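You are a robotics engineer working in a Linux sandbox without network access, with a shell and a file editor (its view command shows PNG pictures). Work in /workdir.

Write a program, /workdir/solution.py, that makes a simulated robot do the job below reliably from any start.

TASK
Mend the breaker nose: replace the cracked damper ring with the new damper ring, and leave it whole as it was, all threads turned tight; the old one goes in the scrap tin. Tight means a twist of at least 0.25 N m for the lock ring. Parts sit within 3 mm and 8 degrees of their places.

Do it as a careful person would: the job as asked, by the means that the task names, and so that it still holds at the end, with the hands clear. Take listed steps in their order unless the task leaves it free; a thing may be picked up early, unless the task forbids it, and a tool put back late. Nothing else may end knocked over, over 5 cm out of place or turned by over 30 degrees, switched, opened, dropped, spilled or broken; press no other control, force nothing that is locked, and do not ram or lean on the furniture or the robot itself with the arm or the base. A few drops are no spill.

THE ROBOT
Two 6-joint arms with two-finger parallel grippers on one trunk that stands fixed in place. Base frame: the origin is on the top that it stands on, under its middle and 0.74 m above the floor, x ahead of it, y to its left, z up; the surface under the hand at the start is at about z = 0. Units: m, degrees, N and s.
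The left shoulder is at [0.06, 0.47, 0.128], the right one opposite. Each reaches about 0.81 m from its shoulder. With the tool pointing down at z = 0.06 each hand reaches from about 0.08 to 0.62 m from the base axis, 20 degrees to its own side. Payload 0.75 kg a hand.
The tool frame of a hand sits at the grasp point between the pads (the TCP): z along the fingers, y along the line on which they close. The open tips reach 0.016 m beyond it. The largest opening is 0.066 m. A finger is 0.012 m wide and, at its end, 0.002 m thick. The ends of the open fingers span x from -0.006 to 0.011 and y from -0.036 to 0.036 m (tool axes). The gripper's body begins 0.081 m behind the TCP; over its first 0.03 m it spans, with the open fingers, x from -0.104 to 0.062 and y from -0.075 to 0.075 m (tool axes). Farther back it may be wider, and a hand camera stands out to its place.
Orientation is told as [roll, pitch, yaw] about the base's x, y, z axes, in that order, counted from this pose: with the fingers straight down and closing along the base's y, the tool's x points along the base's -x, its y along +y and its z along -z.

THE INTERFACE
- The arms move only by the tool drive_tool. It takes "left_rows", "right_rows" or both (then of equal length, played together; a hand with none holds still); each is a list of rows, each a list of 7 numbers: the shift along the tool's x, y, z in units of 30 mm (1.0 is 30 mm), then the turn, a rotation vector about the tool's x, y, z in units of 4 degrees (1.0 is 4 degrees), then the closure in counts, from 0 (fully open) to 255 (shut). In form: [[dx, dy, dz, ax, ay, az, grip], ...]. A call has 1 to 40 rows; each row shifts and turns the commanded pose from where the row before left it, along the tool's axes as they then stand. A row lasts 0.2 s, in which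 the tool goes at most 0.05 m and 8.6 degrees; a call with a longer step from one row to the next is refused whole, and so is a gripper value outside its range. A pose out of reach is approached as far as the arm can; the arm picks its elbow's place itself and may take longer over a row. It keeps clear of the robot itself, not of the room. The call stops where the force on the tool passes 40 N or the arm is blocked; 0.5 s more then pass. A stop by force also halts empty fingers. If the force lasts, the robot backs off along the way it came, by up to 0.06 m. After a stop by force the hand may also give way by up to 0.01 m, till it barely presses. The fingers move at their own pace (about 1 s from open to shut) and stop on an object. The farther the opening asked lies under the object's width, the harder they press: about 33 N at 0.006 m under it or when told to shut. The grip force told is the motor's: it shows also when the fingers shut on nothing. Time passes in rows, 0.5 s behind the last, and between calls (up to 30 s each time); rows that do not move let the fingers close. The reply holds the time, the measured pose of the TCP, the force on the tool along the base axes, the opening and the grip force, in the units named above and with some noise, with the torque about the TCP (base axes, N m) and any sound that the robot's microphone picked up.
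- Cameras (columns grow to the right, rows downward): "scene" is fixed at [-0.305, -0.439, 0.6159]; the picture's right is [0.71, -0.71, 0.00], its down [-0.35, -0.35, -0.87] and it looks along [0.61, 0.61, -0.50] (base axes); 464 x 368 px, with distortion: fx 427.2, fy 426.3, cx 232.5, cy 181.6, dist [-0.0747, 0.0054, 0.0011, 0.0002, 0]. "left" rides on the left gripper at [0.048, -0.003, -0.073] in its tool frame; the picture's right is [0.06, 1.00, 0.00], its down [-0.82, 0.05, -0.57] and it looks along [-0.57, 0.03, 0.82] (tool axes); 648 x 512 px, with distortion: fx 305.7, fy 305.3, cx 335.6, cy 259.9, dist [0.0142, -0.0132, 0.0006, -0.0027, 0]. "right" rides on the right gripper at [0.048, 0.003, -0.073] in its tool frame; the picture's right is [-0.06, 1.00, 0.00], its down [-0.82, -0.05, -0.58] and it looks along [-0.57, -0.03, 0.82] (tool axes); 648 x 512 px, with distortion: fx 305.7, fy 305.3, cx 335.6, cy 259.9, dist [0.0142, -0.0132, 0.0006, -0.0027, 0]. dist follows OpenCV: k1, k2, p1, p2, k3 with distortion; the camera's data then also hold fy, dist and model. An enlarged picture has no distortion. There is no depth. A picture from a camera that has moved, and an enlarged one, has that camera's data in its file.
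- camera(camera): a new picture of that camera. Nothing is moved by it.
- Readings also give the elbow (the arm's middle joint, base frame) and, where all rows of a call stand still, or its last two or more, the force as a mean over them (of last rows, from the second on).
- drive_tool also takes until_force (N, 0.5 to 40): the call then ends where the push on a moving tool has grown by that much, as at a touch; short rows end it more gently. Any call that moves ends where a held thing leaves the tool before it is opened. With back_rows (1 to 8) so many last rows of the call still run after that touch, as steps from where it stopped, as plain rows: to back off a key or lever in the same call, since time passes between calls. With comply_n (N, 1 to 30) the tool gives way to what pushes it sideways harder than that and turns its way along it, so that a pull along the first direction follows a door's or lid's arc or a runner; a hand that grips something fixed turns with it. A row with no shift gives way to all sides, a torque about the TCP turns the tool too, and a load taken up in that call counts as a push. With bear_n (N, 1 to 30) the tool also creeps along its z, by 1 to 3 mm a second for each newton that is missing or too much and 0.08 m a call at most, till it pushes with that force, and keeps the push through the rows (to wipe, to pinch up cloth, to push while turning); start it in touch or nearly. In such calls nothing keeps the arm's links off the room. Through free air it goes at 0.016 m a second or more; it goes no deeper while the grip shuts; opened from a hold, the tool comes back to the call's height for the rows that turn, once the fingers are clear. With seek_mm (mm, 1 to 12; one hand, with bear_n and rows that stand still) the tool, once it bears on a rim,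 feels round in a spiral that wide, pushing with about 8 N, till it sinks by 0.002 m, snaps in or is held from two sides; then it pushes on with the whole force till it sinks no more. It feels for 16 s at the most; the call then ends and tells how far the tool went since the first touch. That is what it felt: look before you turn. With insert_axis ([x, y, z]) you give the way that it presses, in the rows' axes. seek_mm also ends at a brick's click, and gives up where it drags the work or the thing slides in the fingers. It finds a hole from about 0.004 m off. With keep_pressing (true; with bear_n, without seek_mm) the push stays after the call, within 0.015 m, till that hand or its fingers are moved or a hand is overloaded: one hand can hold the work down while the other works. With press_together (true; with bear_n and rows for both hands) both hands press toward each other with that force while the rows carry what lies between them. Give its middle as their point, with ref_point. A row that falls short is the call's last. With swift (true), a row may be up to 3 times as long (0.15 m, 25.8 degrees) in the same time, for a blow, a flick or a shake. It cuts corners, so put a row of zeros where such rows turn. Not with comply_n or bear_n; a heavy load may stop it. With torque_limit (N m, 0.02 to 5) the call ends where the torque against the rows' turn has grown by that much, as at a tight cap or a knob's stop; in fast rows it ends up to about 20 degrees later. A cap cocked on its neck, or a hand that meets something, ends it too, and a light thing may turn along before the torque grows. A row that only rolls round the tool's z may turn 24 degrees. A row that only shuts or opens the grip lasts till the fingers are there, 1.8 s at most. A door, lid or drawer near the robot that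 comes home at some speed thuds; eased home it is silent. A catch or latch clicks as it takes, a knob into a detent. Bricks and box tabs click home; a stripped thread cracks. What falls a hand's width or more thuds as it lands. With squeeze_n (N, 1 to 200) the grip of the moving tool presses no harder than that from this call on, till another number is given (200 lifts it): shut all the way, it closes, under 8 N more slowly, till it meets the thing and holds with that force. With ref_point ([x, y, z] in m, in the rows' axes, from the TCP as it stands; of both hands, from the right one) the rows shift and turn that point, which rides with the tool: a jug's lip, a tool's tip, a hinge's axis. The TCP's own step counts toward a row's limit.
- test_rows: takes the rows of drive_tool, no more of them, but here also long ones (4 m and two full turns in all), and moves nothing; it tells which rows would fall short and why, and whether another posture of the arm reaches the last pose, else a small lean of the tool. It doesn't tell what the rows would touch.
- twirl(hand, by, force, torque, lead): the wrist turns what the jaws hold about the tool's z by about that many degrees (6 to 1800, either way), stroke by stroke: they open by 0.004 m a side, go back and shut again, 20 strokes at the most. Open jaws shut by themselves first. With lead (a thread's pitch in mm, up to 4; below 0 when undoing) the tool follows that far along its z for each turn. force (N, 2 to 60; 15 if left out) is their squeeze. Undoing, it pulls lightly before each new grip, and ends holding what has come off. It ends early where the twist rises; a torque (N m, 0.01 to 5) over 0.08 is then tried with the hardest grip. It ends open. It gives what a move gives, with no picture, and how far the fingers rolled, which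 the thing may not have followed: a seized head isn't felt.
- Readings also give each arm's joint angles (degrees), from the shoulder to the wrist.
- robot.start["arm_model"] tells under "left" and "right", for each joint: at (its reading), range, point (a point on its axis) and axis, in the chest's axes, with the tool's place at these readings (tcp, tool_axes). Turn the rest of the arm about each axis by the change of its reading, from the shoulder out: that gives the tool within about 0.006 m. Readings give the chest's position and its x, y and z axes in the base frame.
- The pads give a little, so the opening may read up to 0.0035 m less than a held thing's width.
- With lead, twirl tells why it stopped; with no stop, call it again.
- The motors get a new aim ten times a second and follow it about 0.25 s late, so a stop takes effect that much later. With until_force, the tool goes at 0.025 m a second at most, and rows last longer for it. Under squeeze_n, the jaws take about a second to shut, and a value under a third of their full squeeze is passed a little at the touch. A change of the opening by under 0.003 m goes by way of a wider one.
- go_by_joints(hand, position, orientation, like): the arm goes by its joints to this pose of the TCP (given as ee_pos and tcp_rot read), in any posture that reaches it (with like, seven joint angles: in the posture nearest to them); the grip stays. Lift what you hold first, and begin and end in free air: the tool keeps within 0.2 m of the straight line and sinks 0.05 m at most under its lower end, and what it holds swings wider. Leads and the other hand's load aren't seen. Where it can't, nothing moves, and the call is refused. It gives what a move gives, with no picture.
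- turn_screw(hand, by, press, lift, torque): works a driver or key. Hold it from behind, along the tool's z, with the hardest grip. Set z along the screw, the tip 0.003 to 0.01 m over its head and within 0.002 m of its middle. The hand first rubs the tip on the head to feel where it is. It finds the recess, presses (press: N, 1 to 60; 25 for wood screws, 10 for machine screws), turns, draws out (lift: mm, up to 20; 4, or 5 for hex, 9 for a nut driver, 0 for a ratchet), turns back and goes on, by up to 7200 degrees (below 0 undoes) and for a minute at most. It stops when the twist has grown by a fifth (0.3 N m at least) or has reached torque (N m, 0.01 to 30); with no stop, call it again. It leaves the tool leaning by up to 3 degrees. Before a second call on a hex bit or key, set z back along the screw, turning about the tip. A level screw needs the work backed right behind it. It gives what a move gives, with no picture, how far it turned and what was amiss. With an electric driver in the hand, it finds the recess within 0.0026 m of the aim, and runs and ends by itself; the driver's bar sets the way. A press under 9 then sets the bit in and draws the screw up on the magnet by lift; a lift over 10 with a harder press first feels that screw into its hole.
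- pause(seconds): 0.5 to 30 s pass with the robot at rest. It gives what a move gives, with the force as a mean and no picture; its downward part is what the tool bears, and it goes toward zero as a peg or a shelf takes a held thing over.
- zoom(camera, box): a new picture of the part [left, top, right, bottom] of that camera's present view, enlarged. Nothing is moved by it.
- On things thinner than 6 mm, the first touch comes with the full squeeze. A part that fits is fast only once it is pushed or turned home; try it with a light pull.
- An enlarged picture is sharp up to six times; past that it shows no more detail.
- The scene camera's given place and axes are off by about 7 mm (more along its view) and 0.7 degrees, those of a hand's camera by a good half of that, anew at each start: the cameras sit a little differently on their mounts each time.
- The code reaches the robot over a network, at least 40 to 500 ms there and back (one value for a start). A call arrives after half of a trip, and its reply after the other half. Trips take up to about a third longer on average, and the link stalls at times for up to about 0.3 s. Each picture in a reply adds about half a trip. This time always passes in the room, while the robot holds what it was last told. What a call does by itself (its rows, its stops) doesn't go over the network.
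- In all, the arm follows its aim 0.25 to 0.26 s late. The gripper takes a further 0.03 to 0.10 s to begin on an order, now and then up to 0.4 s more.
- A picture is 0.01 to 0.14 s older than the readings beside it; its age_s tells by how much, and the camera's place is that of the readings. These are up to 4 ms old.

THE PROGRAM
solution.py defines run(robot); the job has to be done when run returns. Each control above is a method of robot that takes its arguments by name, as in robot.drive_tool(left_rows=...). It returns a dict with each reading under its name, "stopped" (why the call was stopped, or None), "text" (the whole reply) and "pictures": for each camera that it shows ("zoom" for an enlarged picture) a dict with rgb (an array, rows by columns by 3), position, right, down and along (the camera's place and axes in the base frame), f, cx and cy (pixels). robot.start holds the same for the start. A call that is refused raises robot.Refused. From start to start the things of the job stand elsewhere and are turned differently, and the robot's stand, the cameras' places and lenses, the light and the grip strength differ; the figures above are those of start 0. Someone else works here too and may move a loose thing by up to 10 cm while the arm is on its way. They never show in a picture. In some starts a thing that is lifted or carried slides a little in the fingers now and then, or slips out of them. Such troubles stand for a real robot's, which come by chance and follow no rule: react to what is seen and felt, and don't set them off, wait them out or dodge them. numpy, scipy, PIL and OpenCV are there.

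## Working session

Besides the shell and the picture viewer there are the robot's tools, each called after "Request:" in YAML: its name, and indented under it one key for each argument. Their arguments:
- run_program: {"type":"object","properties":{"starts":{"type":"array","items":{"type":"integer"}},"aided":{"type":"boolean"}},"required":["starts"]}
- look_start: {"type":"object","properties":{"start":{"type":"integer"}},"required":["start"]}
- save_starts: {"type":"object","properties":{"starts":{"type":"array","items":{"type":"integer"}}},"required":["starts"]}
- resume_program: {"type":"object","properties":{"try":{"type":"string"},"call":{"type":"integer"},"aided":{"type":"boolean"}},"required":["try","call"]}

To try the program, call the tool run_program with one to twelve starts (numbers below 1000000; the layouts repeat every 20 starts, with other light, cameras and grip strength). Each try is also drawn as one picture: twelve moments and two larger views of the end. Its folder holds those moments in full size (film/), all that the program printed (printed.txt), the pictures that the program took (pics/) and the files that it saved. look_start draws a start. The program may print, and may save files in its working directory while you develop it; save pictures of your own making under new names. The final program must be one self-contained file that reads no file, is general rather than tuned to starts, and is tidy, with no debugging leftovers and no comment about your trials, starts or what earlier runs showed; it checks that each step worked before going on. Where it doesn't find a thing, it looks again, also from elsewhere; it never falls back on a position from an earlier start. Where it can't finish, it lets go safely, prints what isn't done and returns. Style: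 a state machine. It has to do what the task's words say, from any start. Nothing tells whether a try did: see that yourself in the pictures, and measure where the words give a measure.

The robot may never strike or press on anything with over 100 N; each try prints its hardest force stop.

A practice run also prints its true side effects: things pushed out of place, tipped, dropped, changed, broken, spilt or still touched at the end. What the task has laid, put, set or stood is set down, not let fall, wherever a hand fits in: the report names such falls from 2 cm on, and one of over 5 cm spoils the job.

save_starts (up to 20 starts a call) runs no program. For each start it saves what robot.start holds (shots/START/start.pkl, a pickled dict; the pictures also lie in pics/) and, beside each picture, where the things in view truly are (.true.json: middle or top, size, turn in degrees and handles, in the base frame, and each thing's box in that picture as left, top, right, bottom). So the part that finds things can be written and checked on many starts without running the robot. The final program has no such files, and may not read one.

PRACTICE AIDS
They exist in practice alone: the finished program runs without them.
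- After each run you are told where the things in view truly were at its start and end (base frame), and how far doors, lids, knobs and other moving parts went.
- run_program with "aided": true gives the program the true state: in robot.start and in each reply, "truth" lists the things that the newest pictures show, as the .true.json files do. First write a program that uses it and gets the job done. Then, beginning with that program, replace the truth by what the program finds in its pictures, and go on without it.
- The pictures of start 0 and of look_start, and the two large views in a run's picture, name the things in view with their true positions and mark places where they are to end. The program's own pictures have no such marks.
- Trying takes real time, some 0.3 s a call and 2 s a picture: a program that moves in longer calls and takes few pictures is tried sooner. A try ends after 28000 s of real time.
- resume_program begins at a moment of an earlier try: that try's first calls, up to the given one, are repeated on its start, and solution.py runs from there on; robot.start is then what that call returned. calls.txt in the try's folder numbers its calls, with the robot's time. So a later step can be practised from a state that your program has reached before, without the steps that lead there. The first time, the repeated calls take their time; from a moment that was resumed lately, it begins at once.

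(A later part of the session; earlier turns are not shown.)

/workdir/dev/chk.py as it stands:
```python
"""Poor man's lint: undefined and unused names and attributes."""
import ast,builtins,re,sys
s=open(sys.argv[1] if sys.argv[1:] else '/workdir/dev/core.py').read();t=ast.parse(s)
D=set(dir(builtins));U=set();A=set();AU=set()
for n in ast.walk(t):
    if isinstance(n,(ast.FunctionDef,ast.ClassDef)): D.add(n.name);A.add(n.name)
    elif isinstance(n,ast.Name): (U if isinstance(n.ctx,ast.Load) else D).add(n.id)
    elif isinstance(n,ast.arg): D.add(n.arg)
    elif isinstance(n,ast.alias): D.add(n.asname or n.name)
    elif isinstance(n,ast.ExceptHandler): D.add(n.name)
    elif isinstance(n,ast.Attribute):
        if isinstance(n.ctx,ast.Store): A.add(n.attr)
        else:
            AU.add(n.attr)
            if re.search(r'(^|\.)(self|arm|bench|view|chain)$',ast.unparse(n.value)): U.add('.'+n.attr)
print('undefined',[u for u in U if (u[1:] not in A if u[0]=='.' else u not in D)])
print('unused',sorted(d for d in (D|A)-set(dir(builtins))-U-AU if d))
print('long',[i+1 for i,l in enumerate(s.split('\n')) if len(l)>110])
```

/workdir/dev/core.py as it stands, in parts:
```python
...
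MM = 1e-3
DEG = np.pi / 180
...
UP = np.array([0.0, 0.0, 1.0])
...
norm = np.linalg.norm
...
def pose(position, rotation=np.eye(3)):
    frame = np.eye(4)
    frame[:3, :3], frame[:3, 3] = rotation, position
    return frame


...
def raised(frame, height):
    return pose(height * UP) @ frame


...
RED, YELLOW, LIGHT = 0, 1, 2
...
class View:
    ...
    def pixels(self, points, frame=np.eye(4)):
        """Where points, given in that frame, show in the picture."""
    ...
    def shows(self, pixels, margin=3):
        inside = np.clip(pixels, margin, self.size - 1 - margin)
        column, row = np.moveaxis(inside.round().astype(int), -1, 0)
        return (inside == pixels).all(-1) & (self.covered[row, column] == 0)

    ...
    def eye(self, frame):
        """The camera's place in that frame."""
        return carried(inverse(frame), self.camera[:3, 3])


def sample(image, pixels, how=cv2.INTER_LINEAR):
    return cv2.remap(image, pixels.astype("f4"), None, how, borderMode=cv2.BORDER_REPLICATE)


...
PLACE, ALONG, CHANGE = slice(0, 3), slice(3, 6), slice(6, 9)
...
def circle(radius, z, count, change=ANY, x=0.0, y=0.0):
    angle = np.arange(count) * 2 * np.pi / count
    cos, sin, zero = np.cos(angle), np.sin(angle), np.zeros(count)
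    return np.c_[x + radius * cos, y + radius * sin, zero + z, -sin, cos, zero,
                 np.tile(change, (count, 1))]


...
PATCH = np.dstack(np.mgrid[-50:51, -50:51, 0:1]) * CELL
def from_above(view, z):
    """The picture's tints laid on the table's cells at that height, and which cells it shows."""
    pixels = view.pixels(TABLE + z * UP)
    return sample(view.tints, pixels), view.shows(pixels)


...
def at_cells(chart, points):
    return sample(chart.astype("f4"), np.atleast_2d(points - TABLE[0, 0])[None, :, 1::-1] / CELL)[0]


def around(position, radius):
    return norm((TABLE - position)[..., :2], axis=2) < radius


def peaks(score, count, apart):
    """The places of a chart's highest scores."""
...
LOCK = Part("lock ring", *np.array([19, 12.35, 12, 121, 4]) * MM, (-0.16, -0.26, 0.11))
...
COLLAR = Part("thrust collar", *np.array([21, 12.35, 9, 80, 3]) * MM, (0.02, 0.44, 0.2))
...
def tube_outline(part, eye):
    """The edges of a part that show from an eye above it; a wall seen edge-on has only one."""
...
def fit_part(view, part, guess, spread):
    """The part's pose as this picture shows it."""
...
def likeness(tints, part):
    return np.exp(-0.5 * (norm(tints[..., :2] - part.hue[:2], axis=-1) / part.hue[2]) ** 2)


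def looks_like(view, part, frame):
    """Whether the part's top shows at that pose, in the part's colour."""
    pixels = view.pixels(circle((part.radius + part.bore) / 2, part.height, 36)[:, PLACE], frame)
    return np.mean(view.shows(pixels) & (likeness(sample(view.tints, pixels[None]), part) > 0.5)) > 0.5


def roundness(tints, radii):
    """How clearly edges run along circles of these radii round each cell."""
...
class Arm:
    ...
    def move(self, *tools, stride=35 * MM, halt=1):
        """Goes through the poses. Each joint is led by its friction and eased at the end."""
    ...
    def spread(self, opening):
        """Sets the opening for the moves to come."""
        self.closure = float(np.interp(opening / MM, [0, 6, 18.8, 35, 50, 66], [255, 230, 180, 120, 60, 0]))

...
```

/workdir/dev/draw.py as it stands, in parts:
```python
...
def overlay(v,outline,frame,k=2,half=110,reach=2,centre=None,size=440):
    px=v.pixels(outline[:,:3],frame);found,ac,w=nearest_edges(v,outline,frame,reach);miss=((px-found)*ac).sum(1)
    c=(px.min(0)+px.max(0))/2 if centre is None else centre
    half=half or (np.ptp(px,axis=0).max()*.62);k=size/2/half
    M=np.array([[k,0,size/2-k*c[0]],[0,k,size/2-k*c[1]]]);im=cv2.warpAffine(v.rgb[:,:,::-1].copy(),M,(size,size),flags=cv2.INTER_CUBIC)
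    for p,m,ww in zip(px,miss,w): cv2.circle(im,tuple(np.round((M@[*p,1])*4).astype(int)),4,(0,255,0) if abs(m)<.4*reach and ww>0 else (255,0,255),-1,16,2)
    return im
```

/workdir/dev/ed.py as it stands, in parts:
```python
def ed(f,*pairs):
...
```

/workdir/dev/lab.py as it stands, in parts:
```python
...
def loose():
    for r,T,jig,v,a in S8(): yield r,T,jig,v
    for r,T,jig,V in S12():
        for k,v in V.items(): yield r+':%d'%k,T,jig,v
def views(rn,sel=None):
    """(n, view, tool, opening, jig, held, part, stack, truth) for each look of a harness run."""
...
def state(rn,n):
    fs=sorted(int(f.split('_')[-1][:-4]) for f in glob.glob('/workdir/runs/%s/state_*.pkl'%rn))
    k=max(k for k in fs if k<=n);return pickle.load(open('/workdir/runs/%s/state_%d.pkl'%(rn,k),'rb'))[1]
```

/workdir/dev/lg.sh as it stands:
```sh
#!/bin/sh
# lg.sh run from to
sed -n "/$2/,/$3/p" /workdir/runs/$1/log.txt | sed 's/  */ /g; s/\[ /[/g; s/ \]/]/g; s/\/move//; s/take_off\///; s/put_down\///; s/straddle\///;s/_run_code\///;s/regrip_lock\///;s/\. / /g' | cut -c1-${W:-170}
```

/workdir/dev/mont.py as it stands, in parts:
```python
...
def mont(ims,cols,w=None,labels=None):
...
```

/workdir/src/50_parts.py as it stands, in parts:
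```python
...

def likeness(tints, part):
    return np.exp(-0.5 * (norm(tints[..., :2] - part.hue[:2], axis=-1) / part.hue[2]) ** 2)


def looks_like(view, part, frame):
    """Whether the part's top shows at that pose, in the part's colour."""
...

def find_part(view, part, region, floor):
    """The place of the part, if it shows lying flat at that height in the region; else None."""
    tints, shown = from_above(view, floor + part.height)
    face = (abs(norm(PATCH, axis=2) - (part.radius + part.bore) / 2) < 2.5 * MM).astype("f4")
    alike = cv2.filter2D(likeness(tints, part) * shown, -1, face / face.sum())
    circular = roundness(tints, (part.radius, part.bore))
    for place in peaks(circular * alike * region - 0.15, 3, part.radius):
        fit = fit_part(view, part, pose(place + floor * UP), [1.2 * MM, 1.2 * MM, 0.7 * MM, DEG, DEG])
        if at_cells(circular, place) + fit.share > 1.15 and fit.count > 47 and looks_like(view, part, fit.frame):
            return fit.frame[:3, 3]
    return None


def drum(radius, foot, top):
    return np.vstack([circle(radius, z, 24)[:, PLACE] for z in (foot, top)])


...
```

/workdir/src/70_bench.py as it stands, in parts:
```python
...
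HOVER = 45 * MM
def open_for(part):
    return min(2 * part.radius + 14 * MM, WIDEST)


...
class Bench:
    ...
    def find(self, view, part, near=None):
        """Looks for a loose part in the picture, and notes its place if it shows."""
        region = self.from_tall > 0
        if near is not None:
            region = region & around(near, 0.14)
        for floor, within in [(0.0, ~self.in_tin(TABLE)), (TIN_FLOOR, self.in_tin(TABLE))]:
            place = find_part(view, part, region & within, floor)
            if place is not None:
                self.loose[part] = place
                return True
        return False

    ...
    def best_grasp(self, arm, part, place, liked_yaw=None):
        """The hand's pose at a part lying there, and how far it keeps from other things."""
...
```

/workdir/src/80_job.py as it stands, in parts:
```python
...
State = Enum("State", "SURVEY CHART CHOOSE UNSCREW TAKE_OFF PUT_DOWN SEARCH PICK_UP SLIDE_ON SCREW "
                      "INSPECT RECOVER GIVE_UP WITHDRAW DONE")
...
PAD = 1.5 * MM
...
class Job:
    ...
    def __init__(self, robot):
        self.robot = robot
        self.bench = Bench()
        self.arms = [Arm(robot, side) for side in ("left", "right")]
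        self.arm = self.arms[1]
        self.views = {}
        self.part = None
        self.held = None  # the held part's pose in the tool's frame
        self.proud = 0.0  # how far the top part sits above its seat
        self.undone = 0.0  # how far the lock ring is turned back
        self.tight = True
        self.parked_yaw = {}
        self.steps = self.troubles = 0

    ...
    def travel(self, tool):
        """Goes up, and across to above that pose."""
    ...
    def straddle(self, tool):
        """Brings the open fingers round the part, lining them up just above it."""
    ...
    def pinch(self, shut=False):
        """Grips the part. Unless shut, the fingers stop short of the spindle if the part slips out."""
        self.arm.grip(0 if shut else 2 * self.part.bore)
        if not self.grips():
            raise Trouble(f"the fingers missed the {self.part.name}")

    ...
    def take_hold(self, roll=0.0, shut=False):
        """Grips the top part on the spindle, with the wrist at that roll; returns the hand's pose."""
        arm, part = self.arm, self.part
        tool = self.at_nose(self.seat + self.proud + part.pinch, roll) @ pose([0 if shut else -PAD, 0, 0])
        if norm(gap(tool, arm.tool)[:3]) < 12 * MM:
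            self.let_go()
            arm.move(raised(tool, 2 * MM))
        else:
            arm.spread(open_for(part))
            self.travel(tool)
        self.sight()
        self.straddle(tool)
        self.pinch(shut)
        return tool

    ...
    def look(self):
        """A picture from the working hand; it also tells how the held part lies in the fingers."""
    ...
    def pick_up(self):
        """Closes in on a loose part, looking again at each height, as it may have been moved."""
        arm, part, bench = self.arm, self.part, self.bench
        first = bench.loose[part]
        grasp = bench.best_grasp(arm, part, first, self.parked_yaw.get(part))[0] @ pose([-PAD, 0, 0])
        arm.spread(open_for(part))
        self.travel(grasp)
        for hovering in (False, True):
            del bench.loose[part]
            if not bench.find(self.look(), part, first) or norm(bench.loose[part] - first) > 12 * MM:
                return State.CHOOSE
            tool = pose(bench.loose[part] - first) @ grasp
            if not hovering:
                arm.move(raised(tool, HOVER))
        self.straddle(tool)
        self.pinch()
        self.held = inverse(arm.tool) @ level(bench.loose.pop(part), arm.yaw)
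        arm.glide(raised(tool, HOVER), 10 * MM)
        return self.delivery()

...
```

Request:
run_program:
  starts: [47,59,41,43,45,48,51,53,54,55,50,58]
  aided: true

```text
start 47: the program ran to its end; ended at 593 s after 315 calls; force stops 0; side effects: none; picture: runs/018_start47/film.png
truly, at the start (base frame, m): new damper ring middle [0.095, 0.196, 0.007], turned -4.0 degrees; grip sleeve middle [0.185, -0.01, 0.105], turned -90.0 degrees; lock ring middle [0.185, -0.01, 0.127], turned -90.0 degrees; dust cap middle [0.185, -0.01, 0.145], turned -90.0 degrees; cracked damper ring middle [0.185, -0.01, 0.073], turned -90.0 degrees; scrap tin top [0.165, -0.257, 0.004], turned -96.0 degrees; breaker leaflet middle [0.363, 0.087, 0.133], turned -80.0 degrees; scrap tin middle [0.165, -0.257, 0.018], turned -96.0 degrees; demolition breaker middle [0.439, -0.424, 0.04], turned -90.0 degrees
truly, at the end (base frame, m): new damper ring middle [0.185, -0.01, 0.073], turned -3.0 degrees; thrust collar middle [0.185, -0.01, 0.084], turned -90.0 degrees; grip sleeve middle [0.185, -0.01, 0.105], turned -91.0 degrees; lock ring middle [0.185, -0.01, 0.127], turned 2.0 degrees; dust cap middle [0.185, -0.01, 0.145], turned -91.0 degrees; cracked damper ring middle [0.167, -0.258, 0.011], turned -141.0 degrees; scrap tin top [0.165, -0.257, 0.004], turned -96.0 degrees; demolition breaker middle [0.439, -0.424, 0.04], turned -90.0 degrees; breaker leaflet middle [0.363, 0.087, 0.133], turned -80.0 degrees; scrap tin middle [0.165, -0.257, 0.018], turned -96.0 degrees
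calls 315 t 593 real 608 []

start 59: the program ran to its end; ended at 605 s after 305 calls; force stops 0; side effects: none; picture: runs/018_start59/film.png
truly, at the start (base frame, m): new damper ring middle [0.212, -0.129, 0.007], turned -162.0 degrees; grip sleeve middle [0.235, -0.01, 0.105], turned -90.0 degrees; lock ring middle [0.235, -0.01, 0.127], turned -90.0 degrees; dust cap middle [0.235, -0.01, 0.145], turned -90.0 degrees; cracked damper ring middle [0.235, -0.01, 0.073], turned -90.0 degrees; scrap tin top [0.192, -0.255, 0.004], turned -91.0 degrees; demolition breaker middle [0.489, -0.424, 0.04], turned -90.0 degrees; scrap tin middle [0.192, -0.255, 0.018], turned -91.0 degrees; breaker leaflet middle [0.432, 0.112, 0.133], turned -88.0 degrees
truly, at the end (base frame, m): new damper ring middle [0.235, -0.01, 0.073], turned -22.0 degrees; thrust collar middle [0.235, -0.01, 0.084], turned -88.0 degrees; grip sleeve middle [0.235, -0.01, 0.105], turned 131.0 degrees; lock ring middle [0.235, -0.01, 0.127], turned 20.0 degrees; dust cap middle [0.235, -0.01, 0.145], turned -100.0 degrees; cracked damper ring middle [0.189, -0.255, 0.011], turned -160.0 degrees; scrap tin top [0.192, -0.254, 0.004], turned -91.0 degrees; demolition breaker middle [0.489, -0.424, 0.04], turned -90.0 degrees; breaker leaflet middle [0.432, 0.112, 0.133], turned -88.0 degrees; scrap tin middle [0.192, -0.254, 0.018], turned -91.0 degrees
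calls 305 t 605 real 606 []

start 41: the program ran to its end; ended at 552 s after 295 calls; force stops 0; side effects: none; picture: runs/018_start41/film.png
truly, at the start (base frame, m): new damper ring middle [0.219, 0.215, 0.007], turned -90.0 degrees; thrust collar middle [0.235, -0.01, 0.084], turned -90.0 degrees; grip sleeve middle [0.235, -0.01, 0.105], turned -90.0 degrees; lock ring middle [0.235, -0.01, 0.127], turned -90.0 degrees; dust cap middle [0.235, -0.01, 0.145], turned -90.0 degrees; cracked damper ring middle [0.235, -0.01, 0.073], turned -90.0 degrees; scrap tin top [0.142, -0.137, 0.004], turned -94.0 degrees; breaker leaflet middle [0.487, 0.076, 0.133], turned -87.0 degrees; scrap tin middle [0.142, -0.137, 0.018], turned -94.0 degrees
truly, at the end (base frame, m): new damper ring middle [0.235, -0.01, 0.073], turned -102.0 degrees; thrust collar middle [0.235, -0.01, 0.084], turned 130.0 degrees; grip sleeve middle [0.235, -0.01, 0.105], turned -90.0 degrees; lock ring middle [0.235, -0.01, 0.127], turned 2.0 degrees; dust cap middle [0.235, -0.01, 0.145], turned -91.0 degrees; cracked damper ring middle [0.141, -0.139, 0.011], turned -163.0 degrees; scrap tin top [0.142, -0.136, 0.004], turned -94.0 degrees; demolition breaker middle [0.489, -0.424, 0.04], turned -90.0 degrees; breaker leaflet middle [0.487, 0.076, 0.133], turned -87.0 degrees; scrap tin middle [0.142, -0.136, 0.018], turned -94.0 degrees
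calls 295 t 552 real 574 []

start 43: the program ran to its end; ended at 646 s after 293 calls; force stops 0; side effects: none; picture: runs/018_start43/film.png
truly, at the start (base frame, m): new damper ring middle [0.32, 0.099, 0.007], turned 147.0 degrees; grip sleeve middle [0.235, -0.01, 0.105], turned -90.0 degrees; lock ring middle [0.235, -0.01, 0.127], turned -90.0 degrees; dust cap middle [0.235, -0.01, 0.145], turned -90.0 degrees; cracked damper ring middle [0.235, -0.01, 0.073], turned -90.0 degrees; scrap tin top [0.227, -0.168, 0.004], turned -110.0 degrees; scrap tin middle [0.227, -0.168, 0.018], turned -110.0 degrees; breaker leaflet middle [0.493, 0.121, 0.133], turned -92.0 degrees
truly, at the end (base frame, m): new damper ring middle [0.235, -0.01, 0.073], turned -158.0 degrees; thrust collar middle [0.235, -0.01, 0.084], turned 112.0 degrees; grip sleeve middle [0.235, -0.01, 0.105], turned -88.0 degrees; lock ring middle [0.235, -0.01, 0.127], turned 3.0 degrees; dust cap middle [0.235, -0.01, 0.145], turned -90.0 degrees; cracked damper ring middle [0.223, -0.168, 0.011], turned -177.0 degrees; scrap tin top [0.228, -0.168, 0.004], turned -110.0 degrees; demolition breaker middle [0.489, -0.424, 0.04], turned -90.0 degrees; breaker leaflet middle [0.493, 0.121, 0.133], turned -92.0 degrees; scrap tin middle [0.228, -0.168, 0.018], turned -110.0 degrees
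calls 293 t 646 real 613 []

start 45: the program ran to its end; ended at 699 s after 353 calls; force stops 0; side effects: none; picture: runs/018_start45/film.png
truly, at the start (base frame, m): new damper ring middle [0.315, 0.137, 0.007], turned 164.0 degrees; grip sleeve middle [0.285, 0.04, 0.105], turned -90.0 degrees; lock ring middle [0.285, 0.04, 0.127], turned -90.0 degrees; dust cap middle [0.285, 0.04, 0.145], turned -90.0 degrees; cracked damper ring middle [0.285, 0.04, 0.073], turned -90.0 degrees; scrap tin top [0.3, -0.105, 0.004], turned -92.0 degrees; scrap tin middle [0.3, -0.105, 0.018], turned -92.0 degrees; breaker leaflet middle [0.55, 0.097, 0.133], turned -87.0 degrees
truly, at the end (base frame, m): new damper ring middle [0.285, 0.04, 0.073], turned 34.0 degrees; thrust collar middle [0.285, 0.04, 0.084], turned -89.0 degrees; grip sleeve middle [0.285, 0.04, 0.105], turned -90.0 degrees; lock ring middle [0.285, 0.04, 0.127], turned 0.0 degrees; dust cap middle [0.285, 0.04, 0.145], turned -90.0 degrees; cracked damper ring middle [0.3, -0.105, 0.011], turned -29.0 degrees; scrap tin top [0.301, -0.105, 0.004], turned -92.0 degrees; demolition breaker middle [0.539, -0.374, 0.04], turned -90.0 degrees; breaker leaflet middle [0.55, 0.097, 0.133], turned -87.0 degrees; scrap tin middle [0.301, -0.105, 0.018], turned -92.0 degrees
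calls 353 t 699 real 668 []

start 48: the program ran to its end; ended at 580 s after 306 calls; force stops 0; side effects: none; picture: runs/018_start48/film.png
truly, at the start (base frame, m): new damper ring middle [0.306, 0.186, 0.007], turned -127.0 degrees; grip sleeve middle [0.235, -0.01, 0.105], turned -90.0 degrees; lock ring middle [0.235, -0.01, 0.127], turned -90.0 degrees; dust cap middle [0.235, -0.01, 0.145], turned -90.0 degrees; cracked damper ring middle [0.235, -0.01, 0.073], turned -90.0 degrees; scrap tin top [0.186, -0.251, 0.004], turned -130.0 degrees; breaker leaflet middle [0.502, 0.02, 0.133], turned -88.0 degrees; scrap tin middle [0.186, -0.251, 0.018], turned -130.0 degrees
truly, at the end (base frame, m): new damper ring middle [0.235, -0.01, 0.073], turned -129.0 degrees; thrust collar middle [0.235, -0.01, 0.084], turned -90.0 degrees; grip sleeve middle [0.235, -0.01, 0.105], turned -90.0 degrees; lock ring middle [0.235, -0.01, 0.127], turned -5.0 degrees; dust cap middle [0.235, -0.01, 0.145], turned -90.0 degrees; cracked damper ring middle [0.188, -0.25, 0.011], turned -19.0 degrees; scrap tin top [0.187, -0.251, 0.004], turned -130.0 degrees; demolition breaker middle [0.489, -0.424, 0.04], turned -90.0 degrees; scrap tin middle [0.187, -0.251, 0.018], turned -130.0 degrees; breaker leaflet middle [0.502, 0.02, 0.133], turned -88.0 degrees
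calls 306 t 580 real 599 []

start 51: the program ran to its end; ended at 611 s after 304 calls; force stops 0; side effects: none; picture: runs/018_start51/film.png
truly, at the start (base frame, m): new damper ring middle [0.071, 0.117, 0.007], turned 94.0 degrees; grip sleeve middle [0.235, -0.01, 0.105], turned -90.0 degrees; lock ring middle [0.235, -0.01, 0.127], turned -90.0 degrees; dust cap middle [0.235, -0.01, 0.145], turned -90.0 degrees; cracked damper ring middle [0.235, -0.01, 0.073], turned -90.0 degrees; scrap tin top [0.248, -0.245, 0.004], turned -117.0 degrees; scrap tin middle [0.248, -0.245, 0.018], turned -117.0 degrees; demolition breaker middle [0.489, -0.424, 0.04], turned -90.0 degrees; breaker leaflet middle [0.507, 0.106, 0.133], turned -88.0 degrees
truly, at the end (base frame, m): new damper ring middle [0.235, -0.01, 0.073], turned 82.0 degrees; thrust collar middle [0.235, -0.01, 0.084], turned 133.0 degrees; grip sleeve middle [0.235, -0.01, 0.105], turned -87.0 degrees; lock ring middle [0.235, -0.01, 0.127], turned 16.0 degrees; dust cap middle [0.235, -0.01, 0.145], turned -90.0 degrees; cracked damper ring middle [0.249, -0.243, 0.011], turned 172.0 degrees; scrap tin top [0.248, -0.245, 0.004], turned -117.0 degrees; demolition breaker middle [0.489, -0.424, 0.04], turned -90.0 degrees; scrap tin middle [0.248, -0.245, 0.018], turned -117.0 degrees; breaker leaflet middle [0.507, 0.106, 0.133], turned -88.0 degrees
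calls 304 t 610 real 618 []

start 53: the program ran to its end; ended at 660 s after 314 calls; force stops 0; side effects: none; picture: runs/018_start53/film.png
truly, at the start (base frame, m): new damper ring middle [0.344, 0.128, 0.007], turned -21.0 degrees; thrust collar middle [0.285, -0.01, 0.084], turned -90.0 degrees; grip sleeve middle [0.285, -0.01, 0.105], turned -90.0 degrees; lock ring middle [0.285, -0.01, 0.127], turned -90.0 degrees; dust cap middle [0.285, -0.01, 0.145], turned -90.0 degrees; cracked damper ring middle [0.285, -0.01, 0.073], turned -90.0 degrees; scrap tin top [0.319, -0.171, 0.004], turned -94.0 degrees; scrap tin middle [0.319, -0.171, 0.018], turned -94.0 degrees; breaker leaflet middle [0.541, -0.001, 0.133], turned -85.0 degrees
truly, at the end (base frame, m): new damper ring middle [0.285, -0.01, 0.073], turned -26.0 degrees; thrust collar middle [0.285, -0.01, 0.084], turned -91.0 degrees; grip sleeve middle [0.285, -0.01, 0.105], turned -92.0 degrees; lock ring middle [0.285, -0.01, 0.127], turned 15.0 degrees; dust cap middle [0.285, -0.01, 0.145], turned -91.0 degrees; cracked damper ring middle [0.317, -0.17, 0.011], turned -155.0 degrees; scrap tin top [0.319, -0.171, 0.004], turned -94.0 degrees; demolition breaker middle [0.539, -0.424, 0.04], turned -90.0 degrees; scrap tin middle [0.319, -0.171, 0.018], turned -94.0 degrees; breaker leaflet middle [0.541, -0.001, 0.133], turned -85.0 degrees
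calls 314 t 660 real 658 []

start 54: the program ran to its end; ended at 623 s after 333 calls; force stops 0; side effects: none; picture: runs/018_start54/film.png
truly, at the start (base frame, m): new damper ring middle [0.247, -0.048, 0.007], turned -84.0 degrees; thrust collar middle [0.185, 0.04, 0.084], turned -90.0 degrees; grip sleeve middle [0.185, 0.04, 0.105], turned -90.0 degrees; lock ring middle [0.185, 0.04, 0.127], turned -90.0 degrees; dust cap middle [0.185, 0.04, 0.145], turned -90.0 degrees; cracked damper ring middle [0.185, 0.04, 0.073], turned -90.0 degrees; scrap tin top [0.136, -0.202, 0.004], turned -61.0 degrees; breaker leaflet middle [0.428, 0.077, 0.133], turned -82.0 degrees; scrap tin middle [0.136, -0.202, 0.018], turned -61.0 degrees; demolition breaker middle [0.439, -0.374, 0.04], turned -90.0 degrees
truly, at the end (base frame, m): new damper ring middle [0.185, 0.04, 0.073], turned 76.0 degrees; thrust collar middle [0.185, 0.04, 0.084], turned 60.0 degrees; grip sleeve middle [0.185, 0.04, 0.105], turned -90.0 degrees; lock ring middle [0.185, 0.04, 0.127], turned 30.0 degrees; dust cap middle [0.185, 0.04, 0.145], turned -90.0 degrees; cracked damper ring middle [0.141, -0.204, 0.011], turned -133.0 degrees; scrap tin top [0.137, -0.201, 0.004], turned -61.0 degrees; demolition breaker middle [0.439, -0.374, 0.04], turned -90.0 degrees; breaker leaflet middle [0.428, 0.077, 0.133], turned -82.0 degrees; scrap tin middle [0.137, -0.201, 0.018], turned -61.0 degrees
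calls 333 t 623 real 613 []

start 55: the program ran to its end; ended at 591 s after 306 calls; force stops 0; side effects: none; picture: runs/018_start55/film.png
truly, at the start (base frame, m): new damper ring middle [0.147, 0.024, 0.007], turned 61.0 degrees; grip sleeve middle [0.235, -0.01, 0.105], turned -90.0 degrees; lock ring middle [0.235, -0.01, 0.127], turned -90.0 degrees; dust cap middle [0.235, -0.01, 0.145], turned -90.0 degrees; cracked damper ring middle [0.235, -0.01, 0.073], turned -90.0 degrees; scrap tin top [0.275, -0.226, 0.004], turned -90.0 degrees; breaker leaflet middle [0.444, 0.132, 0.133], turned -78.0 degrees; scrap tin middle [0.275, -0.226, 0.018], turned -90.0 degrees; demolition breaker middle [0.489, -0.424, 0.04], turned -90.0 degrees
truly, at the end (base frame, m): new damper ring middle [0.235, -0.01, 0.073], turned -49.0 degrees; thrust collar middle [0.235, -0.01, 0.084], turned -85.0 degrees; grip sleeve middle [0.235, -0.01, 0.105], turned -90.0 degrees; lock ring middle [0.235, -0.01, 0.127], turned 20.0 degrees; dust cap middle [0.235, -0.01, 0.145], turned -89.0 degrees; cracked damper ring middle [0.272, -0.226, 0.011], turned -160.0 degrees; scrap tin top [0.275, -0.226, 0.004], turned -90.0 degrees; demolition breaker middle [0.489, -0.424, 0.04], turned -90.0 degrees; breaker leaflet middle [0.444, 0.132, 0.133], turned -78.0 degrees; scrap tin middle [0.275, -0.226, 0.018], turned -90.0 degrees
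calls 306 t 590 real 606 []

start 50: the program ran to its end; ended at 728 s after 362 calls; force stops 1, the hardest at 40 N; side effects: none; picture: runs/018_start50/film.png
truly, at the start (base frame, m): new damper ring middle [0.326, 0.128, 0.007], turned 85.0 degrees; grip sleeve middle [0.335, -0.01, 0.105], turned -90.0 degrees; lock ring middle [0.335, -0.01, 0.127], turned -90.0 degrees; dust cap middle [0.335, -0.01, 0.145], turned -90.0 degrees; cracked damper ring middle [0.335, -0.01, 0.073], turned -90.0 degrees; scrap tin top [0.444, -0.183, 0.004], turned -61.0 degrees; breaker leaflet middle [0.502, 0.149, 0.133], turned -90.0 degrees; scrap tin middle [0.444, -0.183, 0.018], turned -61.0 degrees; extension bar middle [0.035, 0.29, 0.009], turned -94.0 degrees
truly, at the end (base frame, m): new damper ring middle [0.335, -0.01, 0.073], turned -133.0 degrees; thrust collar middle [0.335, -0.01, 0.084], turned -50.0 degrees; grip sleeve middle [0.335, -0.01, 0.105], turned -91.0 degrees; lock ring middle [0.335, -0.01, 0.127], turned 1.0 degrees; dust cap middle [0.335, -0.01, 0.145], turned -90.0 degrees; cracked damper ring middle [0.444, -0.178, 0.011], turned -122.0 degrees; scrap tin top [0.445, -0.183, 0.004], turned -61.0 degrees; breaker leaflet middle [0.502, 0.149, 0.133], turned -90.0 degrees; scrap tin middle [0.445, -0.183, 0.018], turned -61.0 degrees; demolition breaker middle [0.589, -0.424, 0.04], turned -90.0 degrees
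calls 362 t 728 real 697 ['36 cap s are from after the stop); the commanded pose is now the measured one']

start 58: the program ran to its end; ended at 587 s after 374 calls; force stops 0; side effects: none; picture: runs/018_start58/film.png
truly, at the start (base frame, m): new damper ring middle [0.114, -0.018, 0.007], turned 36.0 degrees; thrust collar middle [0.235, -0.01, 0.084], turned -90.0 degrees; grip sleeve middle [0.235, -0.01, 0.105], turned -90.0 degrees; lock ring middle [0.235, -0.01, 0.127], turned -90.0 degrees; dust cap middle [0.235, -0.01, 0.145], turned -90.0 degrees; cracked damper ring middle [0.235, -0.01, 0.073], turned -90.0 degrees; scrap tin top [0.174, -0.243, 0.004], turned -123.0 degrees; scrap tin middle [0.174, -0.243, 0.018], turned -123.0 degrees; breaker leaflet middle [0.481, 0.038, 0.133], turned -85.0 degrees; demolition breaker middle [0.489, -0.424, 0.04], turned -90.0 degrees
truly, at the end (base frame, m): new damper ring middle [0.235, -0.01, 0.073], turned 22.0 degrees; thrust collar middle [0.07, -0.124, 0.005], turned -101.0 degrees; grip sleeve middle [0.337, -0.175, 0.016], turned -62.0 degrees; lock ring middle [0.149, -0.101, 0.006], turned 176.0 degrees; dust cap middle [0.281, -0.115, 0.011], turned 139.0 degrees; cracked damper ring middle [0.174, -0.242, 0.011], turned -15.0 degrees; scrap tin top [0.174, -0.243, 0.004], turned -123.0 degrees; demolition breaker middle [0.489, -0.424, 0.04], turned -90.0 degrees; scrap tin middle [0.174, -0.243, 0.018], turned -123.0 degrees; breaker leaflet middle [0.481, 0.038, 0.133], turned -85.0 degrees
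calls 374 t 587 real 629 []
```

```bash
cd /workdir; grep "^== " runs/018_start58/log.txt | grep -v CHOOSE | awk '{printf "%s:%s:%s ", $2,$3,$4}' | cut -c1-900; echo; dev/lg.sh 018_start58 'INSPECT new' 'XXX' | head -60; echo ------;  W=220 dev/lg.sh 018_start50 'TAKE_OFF cap' 'PUT_DOWN cap' | head -30
```

```text
0:SURVEY:None 15:SURVEY:None 30:CHART:None 30:TAKE_OFF:cap 39:PUT_DOWN:cap 48:UNSCREW:lock 54:UNSCREW:lock 61:UNSCREW:lock 67:UNSCREW:lock 75:TAKE_OFF:lock 84:PUT_DOWN:lock 93:TAKE_OFF:sleeve 103:PUT_DOWN:sleeve 112:TAKE_OFF:collar 121:PUT_DOWN:collar 130:TAKE_OFF:old 139:PUT_DOWN:old 151:PICK_UP:new 160:SLIDE_ON:new 170:INSPECT:new 171:PICK_UP:collar 173:SEARCH:collar 177:PICK_UP:collar 179:SEARCH:collar 183:PICK_UP:collar 185:SEARCH:collar 189:PICK_UP:collar 191:SEARCH:collar 195:PICK_UP:collar 197:SEARCH:collar 201:PICK_UP:collar 203:SEARCH:collar 207:PICK_UP:collar 209:SEARCH:collar 213:PICK_UP:collar 215:SEARCH:collar 219:PICK_UP:collar 221:SEARCH:collar 225:PICK_UP:collar 227:SEARCH:collar 231:PICK_UP:collar 233:SEARCH:collar 237:PICK_UP:collar 239:SEARCH:collar 243:PICK_UP:collar 245:SEARCH:collar 249:PICK_UP:collar 251:SEARCH:collar 255:PICK_UP:collar 257:SEARCH:collar 261:PICK_U

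== 170 INSPECT new t 305 real 358
171 look
 jig 0.97 229 [0.1 -0 0.]
 spindle new 64.9
== 171 CHOOSE new t 305 real 359
== 171 PICK_UP collar t 305 real 359
172 r pick_up/travel 12 [-166.6 -110.4 175.3] [0.2 -0.1] j6 29 w 56.7 g 0 [1 4 0.] -0.02 
173 look
 find collar None
 find collar None
== 173 CHOOSE collar t 309 real 362
== 173 SEARCH collar t 309 real 362
174 r search/travel 8 [-167.6 -111.3 173.3] [0.6 -0.3] j6 29 w 56.7 g 0 [0 2 -5.] -0.01 
175 look
 find collar None
 find collar None
176 r search/travel 10 [-62.3 -153.4 290.3] [-0.1 0.4] j6 -1 w 56.7 g 0 [1 3 -1.] -0.01 
177 look
 find collar [-167.2 -110.6 -0.4]
== 177 CHOOSE collar t 314 real 367
== 177 PICK_UP collar t 314 real 367
178 r pick_up/travel 10 [-167.5 -108.8 173.5] [0.2 -0.2] j6 29 w 56.7 g 0 [0 1 -3.] 0.05 
179 look
 find collar None
 find collar None
== 179 CHOOSE collar t 317 real 369
== 179 SEARCH collar t 317 real 369
180 r search/travel 8 [-170 -109.3 174.7] [0.3 -0.5] j6 29 w 56.7 g 0 [0 2 -2.] 0.04 
181 look
 find collar None
 find collar None
182 r search/travel 10 [-62.9 -152.8 289.5] [-0.2 0.1] j6 -1 w 56.7 g 0 [4 6 5.] 0.06 
183 look
 find collar [-167.2 -110.6 -0.4]
== 183 CHOOSE collar t 322 real 374
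== 183 PICK_UP collar t 322 real 374
184 r pick_up/travel 10 [-167.2 -109.7 174.5] [0.1 -0.1] j6 29 w 56.7 g 0 [0 2 -2.] -0.03 
185 look
 find collar None
 find collar None
== 185 CHOOSE collar t 325 real 377
== 185 SEARCH collar t 325 real 377
186 r search/travel 8 [-168.8 -109 175.5] [0.4 -0.4] j6 29 w 56.7 g 0 [-1 1 -5.] 0.01 
187 look
 find collar None
 find collar None
188 r search/travel 10 [-63.7 -152.9 291.3] [-0.1 0.2] j6 -1 w 56.7 g 0 [3 10 7.] 0.01 
189 look
 find collar [-166.7 -110.4 -0.3]
== 189 CHOOSE collar t 330 real 381
== 189 PICK_UP collar t 330 real 381
190 r pick_up/travel 10 [-166.1 -108.3 173.3] [0.3 -0.2] j6 29 w 56.7 g 0 [0 8 -0.] 0.01 
191 look
 find collar None
 find collar None
== 191 CHOOSE collar t 333 real 384
== 191 SEARCH collar t 333 real 384
192 r search/travel 8 [-167.4 -109 175.2] [0.5 -0.6] j6 29 w 56.7 g 0 [-0 2 -2.] 0.08 
193 look
 find collar None
------
== 30 TAKE_OFF cap t 67 real 94
31 r take_hold/travel 11 [0.7 1.8 177.6] [0 -0.] j6 -0 w 48.2 g 0 [-12 -23 -11.] 0.03 
32 look
 jig 0.99 199 [0.6 0.6 0.8]
33 r glide 8 [0.3 2 139.4] [-0.5 -0.4] j6 0 w 48.2 g 0 [9 17 6.] -0.05 
34 r settle 4 [0.1 1.1 143.3] [-0.5 -0.4] j6 0 w 48.2 g 0 [-8 -16 -7.] 0.03 
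35 r take_hold/pinch/grip 2 [0.1 1.3 143.4] [-0.5 -0.4] j6 0 w 32.8 g 33 [4 6 4.] 0.0 
36 r glide 7 [-0 1.2 143.3] [-1.1 -1.5] j6 0 w 32.8 g 33 [14 24 14.] -0.03 ['stops so far: 1, the hardest at 40 N', 'stopped in row 6 (right hand): the force on the tool passed its limit at 40 N (the readings are from af
TAKE_OFF: the right arm was stopped: stopped in row 6 (right hand): the force on the tool passed its limit at 40 N (the readings are from after the stop); the commanded pose is now the measured one
!! cap s are from after the stop); the commanded pose is now the measured one
== 36 RECOVER cap t 86 real 110
37 r recover/let_go/grip 2 [0.1 1.2 143.4] [-1 -1.5] j6 0 w 47.6 g 0 [-3 -6 -2.] -0.01 ['stops so far: 1, the hardest at 40 N']
38 r recover/glide 7 [-1.5 2.2 171.] [-0.1 1.] j6 0 w 47.6 g 0 [-5 -7 -7.] -0.01 ['stops so far: 1, the hardest at 40 N']
== 38 CHOOSE cap t 89 real 113
== 38 TAKE_OFF cap t 89 real 113
39 look
 jig 0.98 193 [-0 0.3 -0.2]
40 r glide 7 [0.7 0.7 145.3] [-0.1 0.2] j6 0 w 47.6 g 0 [-7 -14 -8.] 0.02 ['stops so far: 1, the hardest at 40 N']
41 r settle 4 [0.6 1.9 138.4] [0 0.1] j6 0 w 47.6 g 0 [3 6 -1.] 0.03 ['stops so far: 1, the hardest at 40 N']
42 r settle 4 [0.1 1.4 138.8] [-0.1 0.] j6 0 w 47.6 g 0 [2 5 -2.] -0.03 ['stops so far: 1, the hardest at 40 N']
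43 r settle 4 [0 0.8 142.2] [-0.1 -0.] j6 0 w 47.6 g 0 [6 9 2.] 0.01 ['stops so far: 1, the hardest at 40 N']
44 r take_hold/pinch/grip 2 [-0.2 1 142.3] [-0.2 0.] j6 0 w 32.4 g 33 [-5 -9 -2.] 0.04 ['stops so far: 1, the hardest at 40 N']
45 r glide 7 [0.1 1.9 160.2] [0 0.2] j6 0 w 32.4 g 33 [-11 -20 -12.] 0.01 ['heard: pop', 'stops so far: 1, the hardest at 40 N']
 T cap [0 1 151.] tilt 1 yaw -90.0
46 r draw_off/glide 8 [-0.8 1.6 184.1] [1.3 2.7] j6 0 w 32.4 g 33 [-9 -15 -11.] -0.03 foot [-0.4 1 175.8] ['stops so far: 1, the hardest at 40 N']
 T cap [0 0 174.] tilt 4 yaw -90.0
== 46 PUT_DOWN cap t 103 real 128
```

```bash
cd /workdir/dev; dev=1; cat > t17.py <<'EOF'
from lab import *
import core
rn='018_start58';ims=[]
b=state(rn,171).bench
for n,v,tool,op,jig,held,part,stack,T in views(rn,[130,173,175,177]):
    p=state(rn,171).bench.loose.get(COLLAR)
    if p is None: p=state(rn,177).bench.loose[COLLAR]
    tints,shown=from_above(v,part.height)
    face=(abs(norm(PATCH,axis=2)-(part.radius+part.bore)/2)<2.5*MM).astype('f4')
    alike=cv2.filter2D(likeness(tints,part)*shown,-1,face/face.sum());circ=roundness(tints,(part.radius,part.bore))
    f=fit_part(v,part,pose(p),[1.2*MM,1.2*MM,.7*MM,DEG,DEG]);q=f.frame[:3,3]
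    px=v.pixels(circle((part.radius+part.bore)/2,part.height,36)[:,PLACE],f.frame)
    print(n,at_cells(alike,q),at_cells(circ,q),f.share,f.count,looks_like(v,part,f.frame),np.round(np.median(sample(v.tints,px[None])[0],0),2).tolist())
    ims+=[v.rgb[:,:,::-1].copy()]
cv2.imwrite('../v/a.png',mont(ims,2,648))
EOF
python3 t17.py
```

```text
130 [0.9] [0.8] 0.7676767676767676 76 True [0.029999999329447746, 0.5, -0.5400000214576721]
173 [0.4] [0.9] 1.0 85 False [-0.14000000059604645, 0.11999999731779099, 0.5400000214576721]
175 [0.3] [0.9] 0.9879518072289156 82 False [-0.15000000596046448, 0.10000000149011612, 0.5600000023841858]
177 [0.8] [0.9] 1.0 83 True [-0.029999999329447746, 0.3799999952316284, 0.27000001072883606]
```

View /workdir/v/a.png

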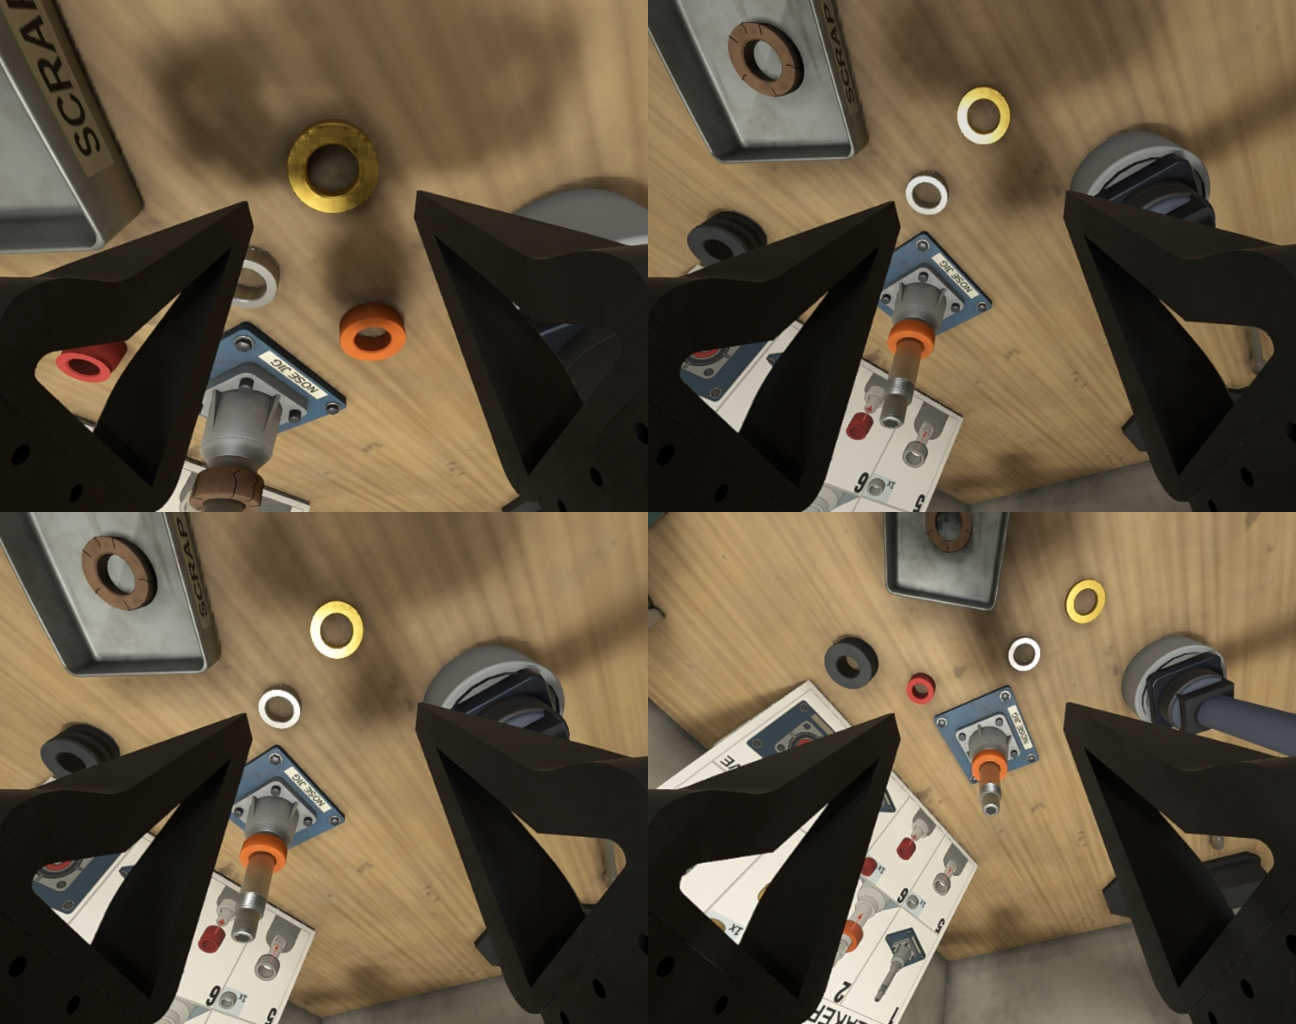

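```bash
cd /workdir/dev; python3 - <<'EOF'
from ed import ed
ed('50_parts.py',
('''def likeness(tints, part):
    return np.exp(-0.5 * (norm(tints[..., :2] - part.hue[:2], axis=-1) / part.hue[2]) ** 2)
''','''def likeness(tints, part):
    """How well tints match the part's hue. The brass of the collar pales where it glares."""
    glare = np.clip((tints[..., LIGHT] - 0.25) / 0.2, 0, 1) * (part == COLLAR)
    return np.exp(-0.5 * (norm(tints[..., :2] - part.hue[:2], axis=-1) / part.hue[2] / (1 + glare)) ** 2)
'''),
('''def find_part(view, part, region, floor):''','''def drum(''','''def find_part(view, part, region, floor, expected):
    """The place of the part, if it shows lying flat at that height in the region; else None.

    In the cells where it is expected, a clear shape will do without the colour.
    """
    tints, shown = from_above(view, floor + part.height)
    face = (abs(norm(PATCH, axis=2) - (part.radius + part.bore) / 2) < 2.5 * MM).astype("f4")
    alike = cv2.filter2D(likeness(tints, part) * shown, -1, face / face.sum())
    circular = roundness(tints, (part.radius, part.bore))
    for place in peaks(circular * np.maximum(alike, expected) * region - 0.15, 3, part.radius):
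        fit = fit_part(view, part, pose(place + floor * UP), [1.2 * MM, 1.2 * MM, 0.7 * MM, DEG, DEG])
        shape = (at_cells(circular, place) + fit.share) * (fit.count > 47)
        if shape > 1.15 and looks_like(view, part, fit.frame) or shape > 1.5 and at_cells(expected, place):
            return fit.frame[:3, 3]
    return None


'''))
ed('70_bench.py',
('''        region = self.from_tall > 0
        if near is not None:
            region = region & around(near, 0.14)
''','''        region, expected = self.from_tall > 0, np.zeros_like(self.wood)
        if near is not None:
            region, expected = region & around(near, 0.14), around(near, 7 * MM)
'''),("region & within, floor)","region & within, floor, expected)"))
ed('80_job.py',
('''        first = bench.loose[part]
''','''        self.straddle(tool)
        self.pinch()
''','''        first = bench.loose[part]
        grasp = bench.best_grasp(arm, part, first, self.liked_yaw.get(part))[0] @ pose([-PAD, 0, 0])
        arm.spread(open_for(part))
        self.travel(grasp)
        for hovering in (False, True):
            if not bench.find(self.look(), part, first) and hovering:
                del bench.loose[part]
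                self.liked_yaw[part] = arm.yaw + 100 * DEG
                return State.SEARCH
            if norm(bench.loose[part] - first) > 12 * MM:
                return State.CHOOSE
            tool = pose(bench.loose[part] - first) @ grasp
            if not hovering:
                arm.move(raised(tool, HOVER))
'''))
EOF
sed -i 's/parked_yaw/liked_yaw/g' ../src/80_job.py; cd ..; python3 dev/build.py dev/j.py; python3 dev/chk.py; sed -n '/def pick_up/,/def slide_on/p' src/80_job.py; sed -n 1,40p dev/t14.py
```

```text
undefined []
unused ['_', '__init__', 'choose', 'give_up', 'inspect', 'pick_up', 'put_down', 'recover', 'screw', 'search', 'survey', 'take_off', 'unscrew', 'withdraw']
long [515, 664, 1237]
    def pick_up(self):
        """Closes in on a loose part, looking again at each height, as it may have been moved."""
        arm, part, bench = self.arm, self.part, self.bench
        first = bench.loose[part]
        grasp = bench.best_grasp(arm, part, first, self.liked_yaw.get(part))[0] @ pose([-PAD, 0, 0])
        arm.spread(open_for(part))
        self.travel(grasp)
        for hovering in (False, True):
            if not bench.find(self.look(), part, first) and hovering:
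                del bench.loose[part]
                self.liked_yaw[part] = arm.yaw + 100 * DEG
                return State.SEARCH
            if norm(bench.loose[part] - first) > 12 * MM:
                return State.CHOOSE
            tool = pose(bench.loose[part] - first) @ grasp
            if not hovering:
                arm.move(raised(tool, HOVER))
        self.straddle(tool)
        self.pinch()
        self.held = inverse(arm.tool) @ level(bench.loose.pop(part), arm.yaw)
        arm.glide(raised(tool, HOVER), 10 * MM)
        return self.delivery()

    def slide_on(self):
from lab import *
from multiprocessing import Pool
cv2.setNumThreads(1)
def job(rn):
    b=state(rn,100).bench;o=[]
    for n,v,tool,op,jig,held,p0,stack,T in views(rn):
        if n<=30 or (held is not None and b.in_tin(tool[:3,3]) and tool[2,3]>.15):
            if n in(5,20): continue
            b.stack=stack;b.cover_nose(v);reg=~around(b.nose,.1)
            if n>30: reg&=around(b.tin[:3,3],.14)
            t=find_tin(v,around(b.tin[:3,3],.012))[1];f,c=find_tin(v,reg&~around(b.tin[:3,3],.03))
            o.append('%s%.0f/%.0f'%('*' if n>30 else '',t*100,c*100))
    print(rn,' '.join(o),flush=True)
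Pool(2).map(job,['015_start%d'%s for s in [20,21,23,30,31,34,35,38]]+['014_start5','014_start8'])
```

```bash
cd /workdir/dev; cat > t18.py <<'EOF'
from lab import *
from multiprocessing import Pool
cv2.setNumThreads(1)
def job(rn):
    o=[];st={'tp':0,'fn':0,'fp':0}
    for n,v,tool,op,jig,held,p0,stack,T in views(rn):
        if n<=30 or n>310 or rn[-2:]=='58' and n>180: continue
        b=state(rn,n-1).bench
        if norm((tool[:3,3]-b.nose)[:2])<.03: continue
        known=dict(b.loose)
        if held is not None:
            if b.find(v,p0,tool[:3,3]*[1,1,0]): o.append('FP bare %d %s'%(n,p0.name))
        for p in (COLLAR,LOCK):
            k=known.get(p);ok=b.find(v,p,None)
            vis=k is not None and v.shows(v.pixels(drum(p.radius,0,p.height)+k)).all()
            if ok and (k is None or norm(b.loose[p]-k)>.015) and p!=p0: o.append('FP %d %s'%(n,p.name))
            elif vis and not ok: o.append('fn %d %s%s'%(n,p.name[:4],'' if b.find(v,p,k) else '!'))
            elif ok: st['tp']+=1
    print(rn,st['tp'],o,flush=True)
Pool(2).map(job,['018_start%d'%s for s in [58,47,59,41,43,45,48,50]])
EOF
time python3 t18.py
```

```text
018_start47 16 []
018_start58 14 ['FP 105 lock ring']
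018_start59 10 []
018_start41 16 []
018_start43 8 ['FP 145 lock ring']
018_start45 14 ['FP 113 lock ring', 'FP 234 lock ring']
018_start48 14 ['fn 155 thru!']
018_start50 13 ['fn 173 lock!', 'FP 181 lock ring']
real	1m1.685s
user	1m53.111s
sys	0m2.048s
```

```bash
cd /workdir/dev; cat > t19.py <<'EOF'
from lab import *
ims=[]
for s,n,p in [(58,105,LOCK),(43,145,LOCK),(45,113,LOCK),(45,234,LOCK),(50,181,LOCK),(50,173,LOCK),(48,155,COLLAR)]:
    rn='018_start%d'%s
    for n,v,tool,op,jig,held,p0,stack,T in views(rn,[n]):
        b=state(rn,n-1).bench;b.find(v,p,None);q=b.loose[p]
        f=fit_part(v,p,pose(q),[1.2*MM,1.2*MM,.7*MM,DEG,DEG]);t,_=from_above(v,p.height)
        print(s,n,(q-b.nose)/MM,f.share,f.count,at_cells(roundness(t,(p.radius,p.bore)),q))
        ims.append(overlay(v,tube_outline(p,v.eye(f.frame)),f.frame,half=70))
cv2.imwrite('../v/a.png',mont(ims,4,300))
EOF
python3 t19.py
```

```text
58 105 [-103.2  229.4    0.3] 0.6666666666666666 52 [0.7]
43 145 [-141.5 -187.2   -0.3] 0.5277777777777778 57 [0.9]
45 113 [  78.3 -193.     0.2] 0.5555555555555556 60 [0.7]
45 234 [  90.5 -218.5    0.1] 0.6132075471698113 65 [0.8]
50 181 [ 195.4 -158.5    0.4] 0.6893203883495146 71 [0.8]
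50 173 [ -20.9 -122.2   -0. ] 0.4411764705882353 45 [0.6]
48 155 [  58.2 -180.4    0.6] 0.33980582524271846 35 [0.]
```

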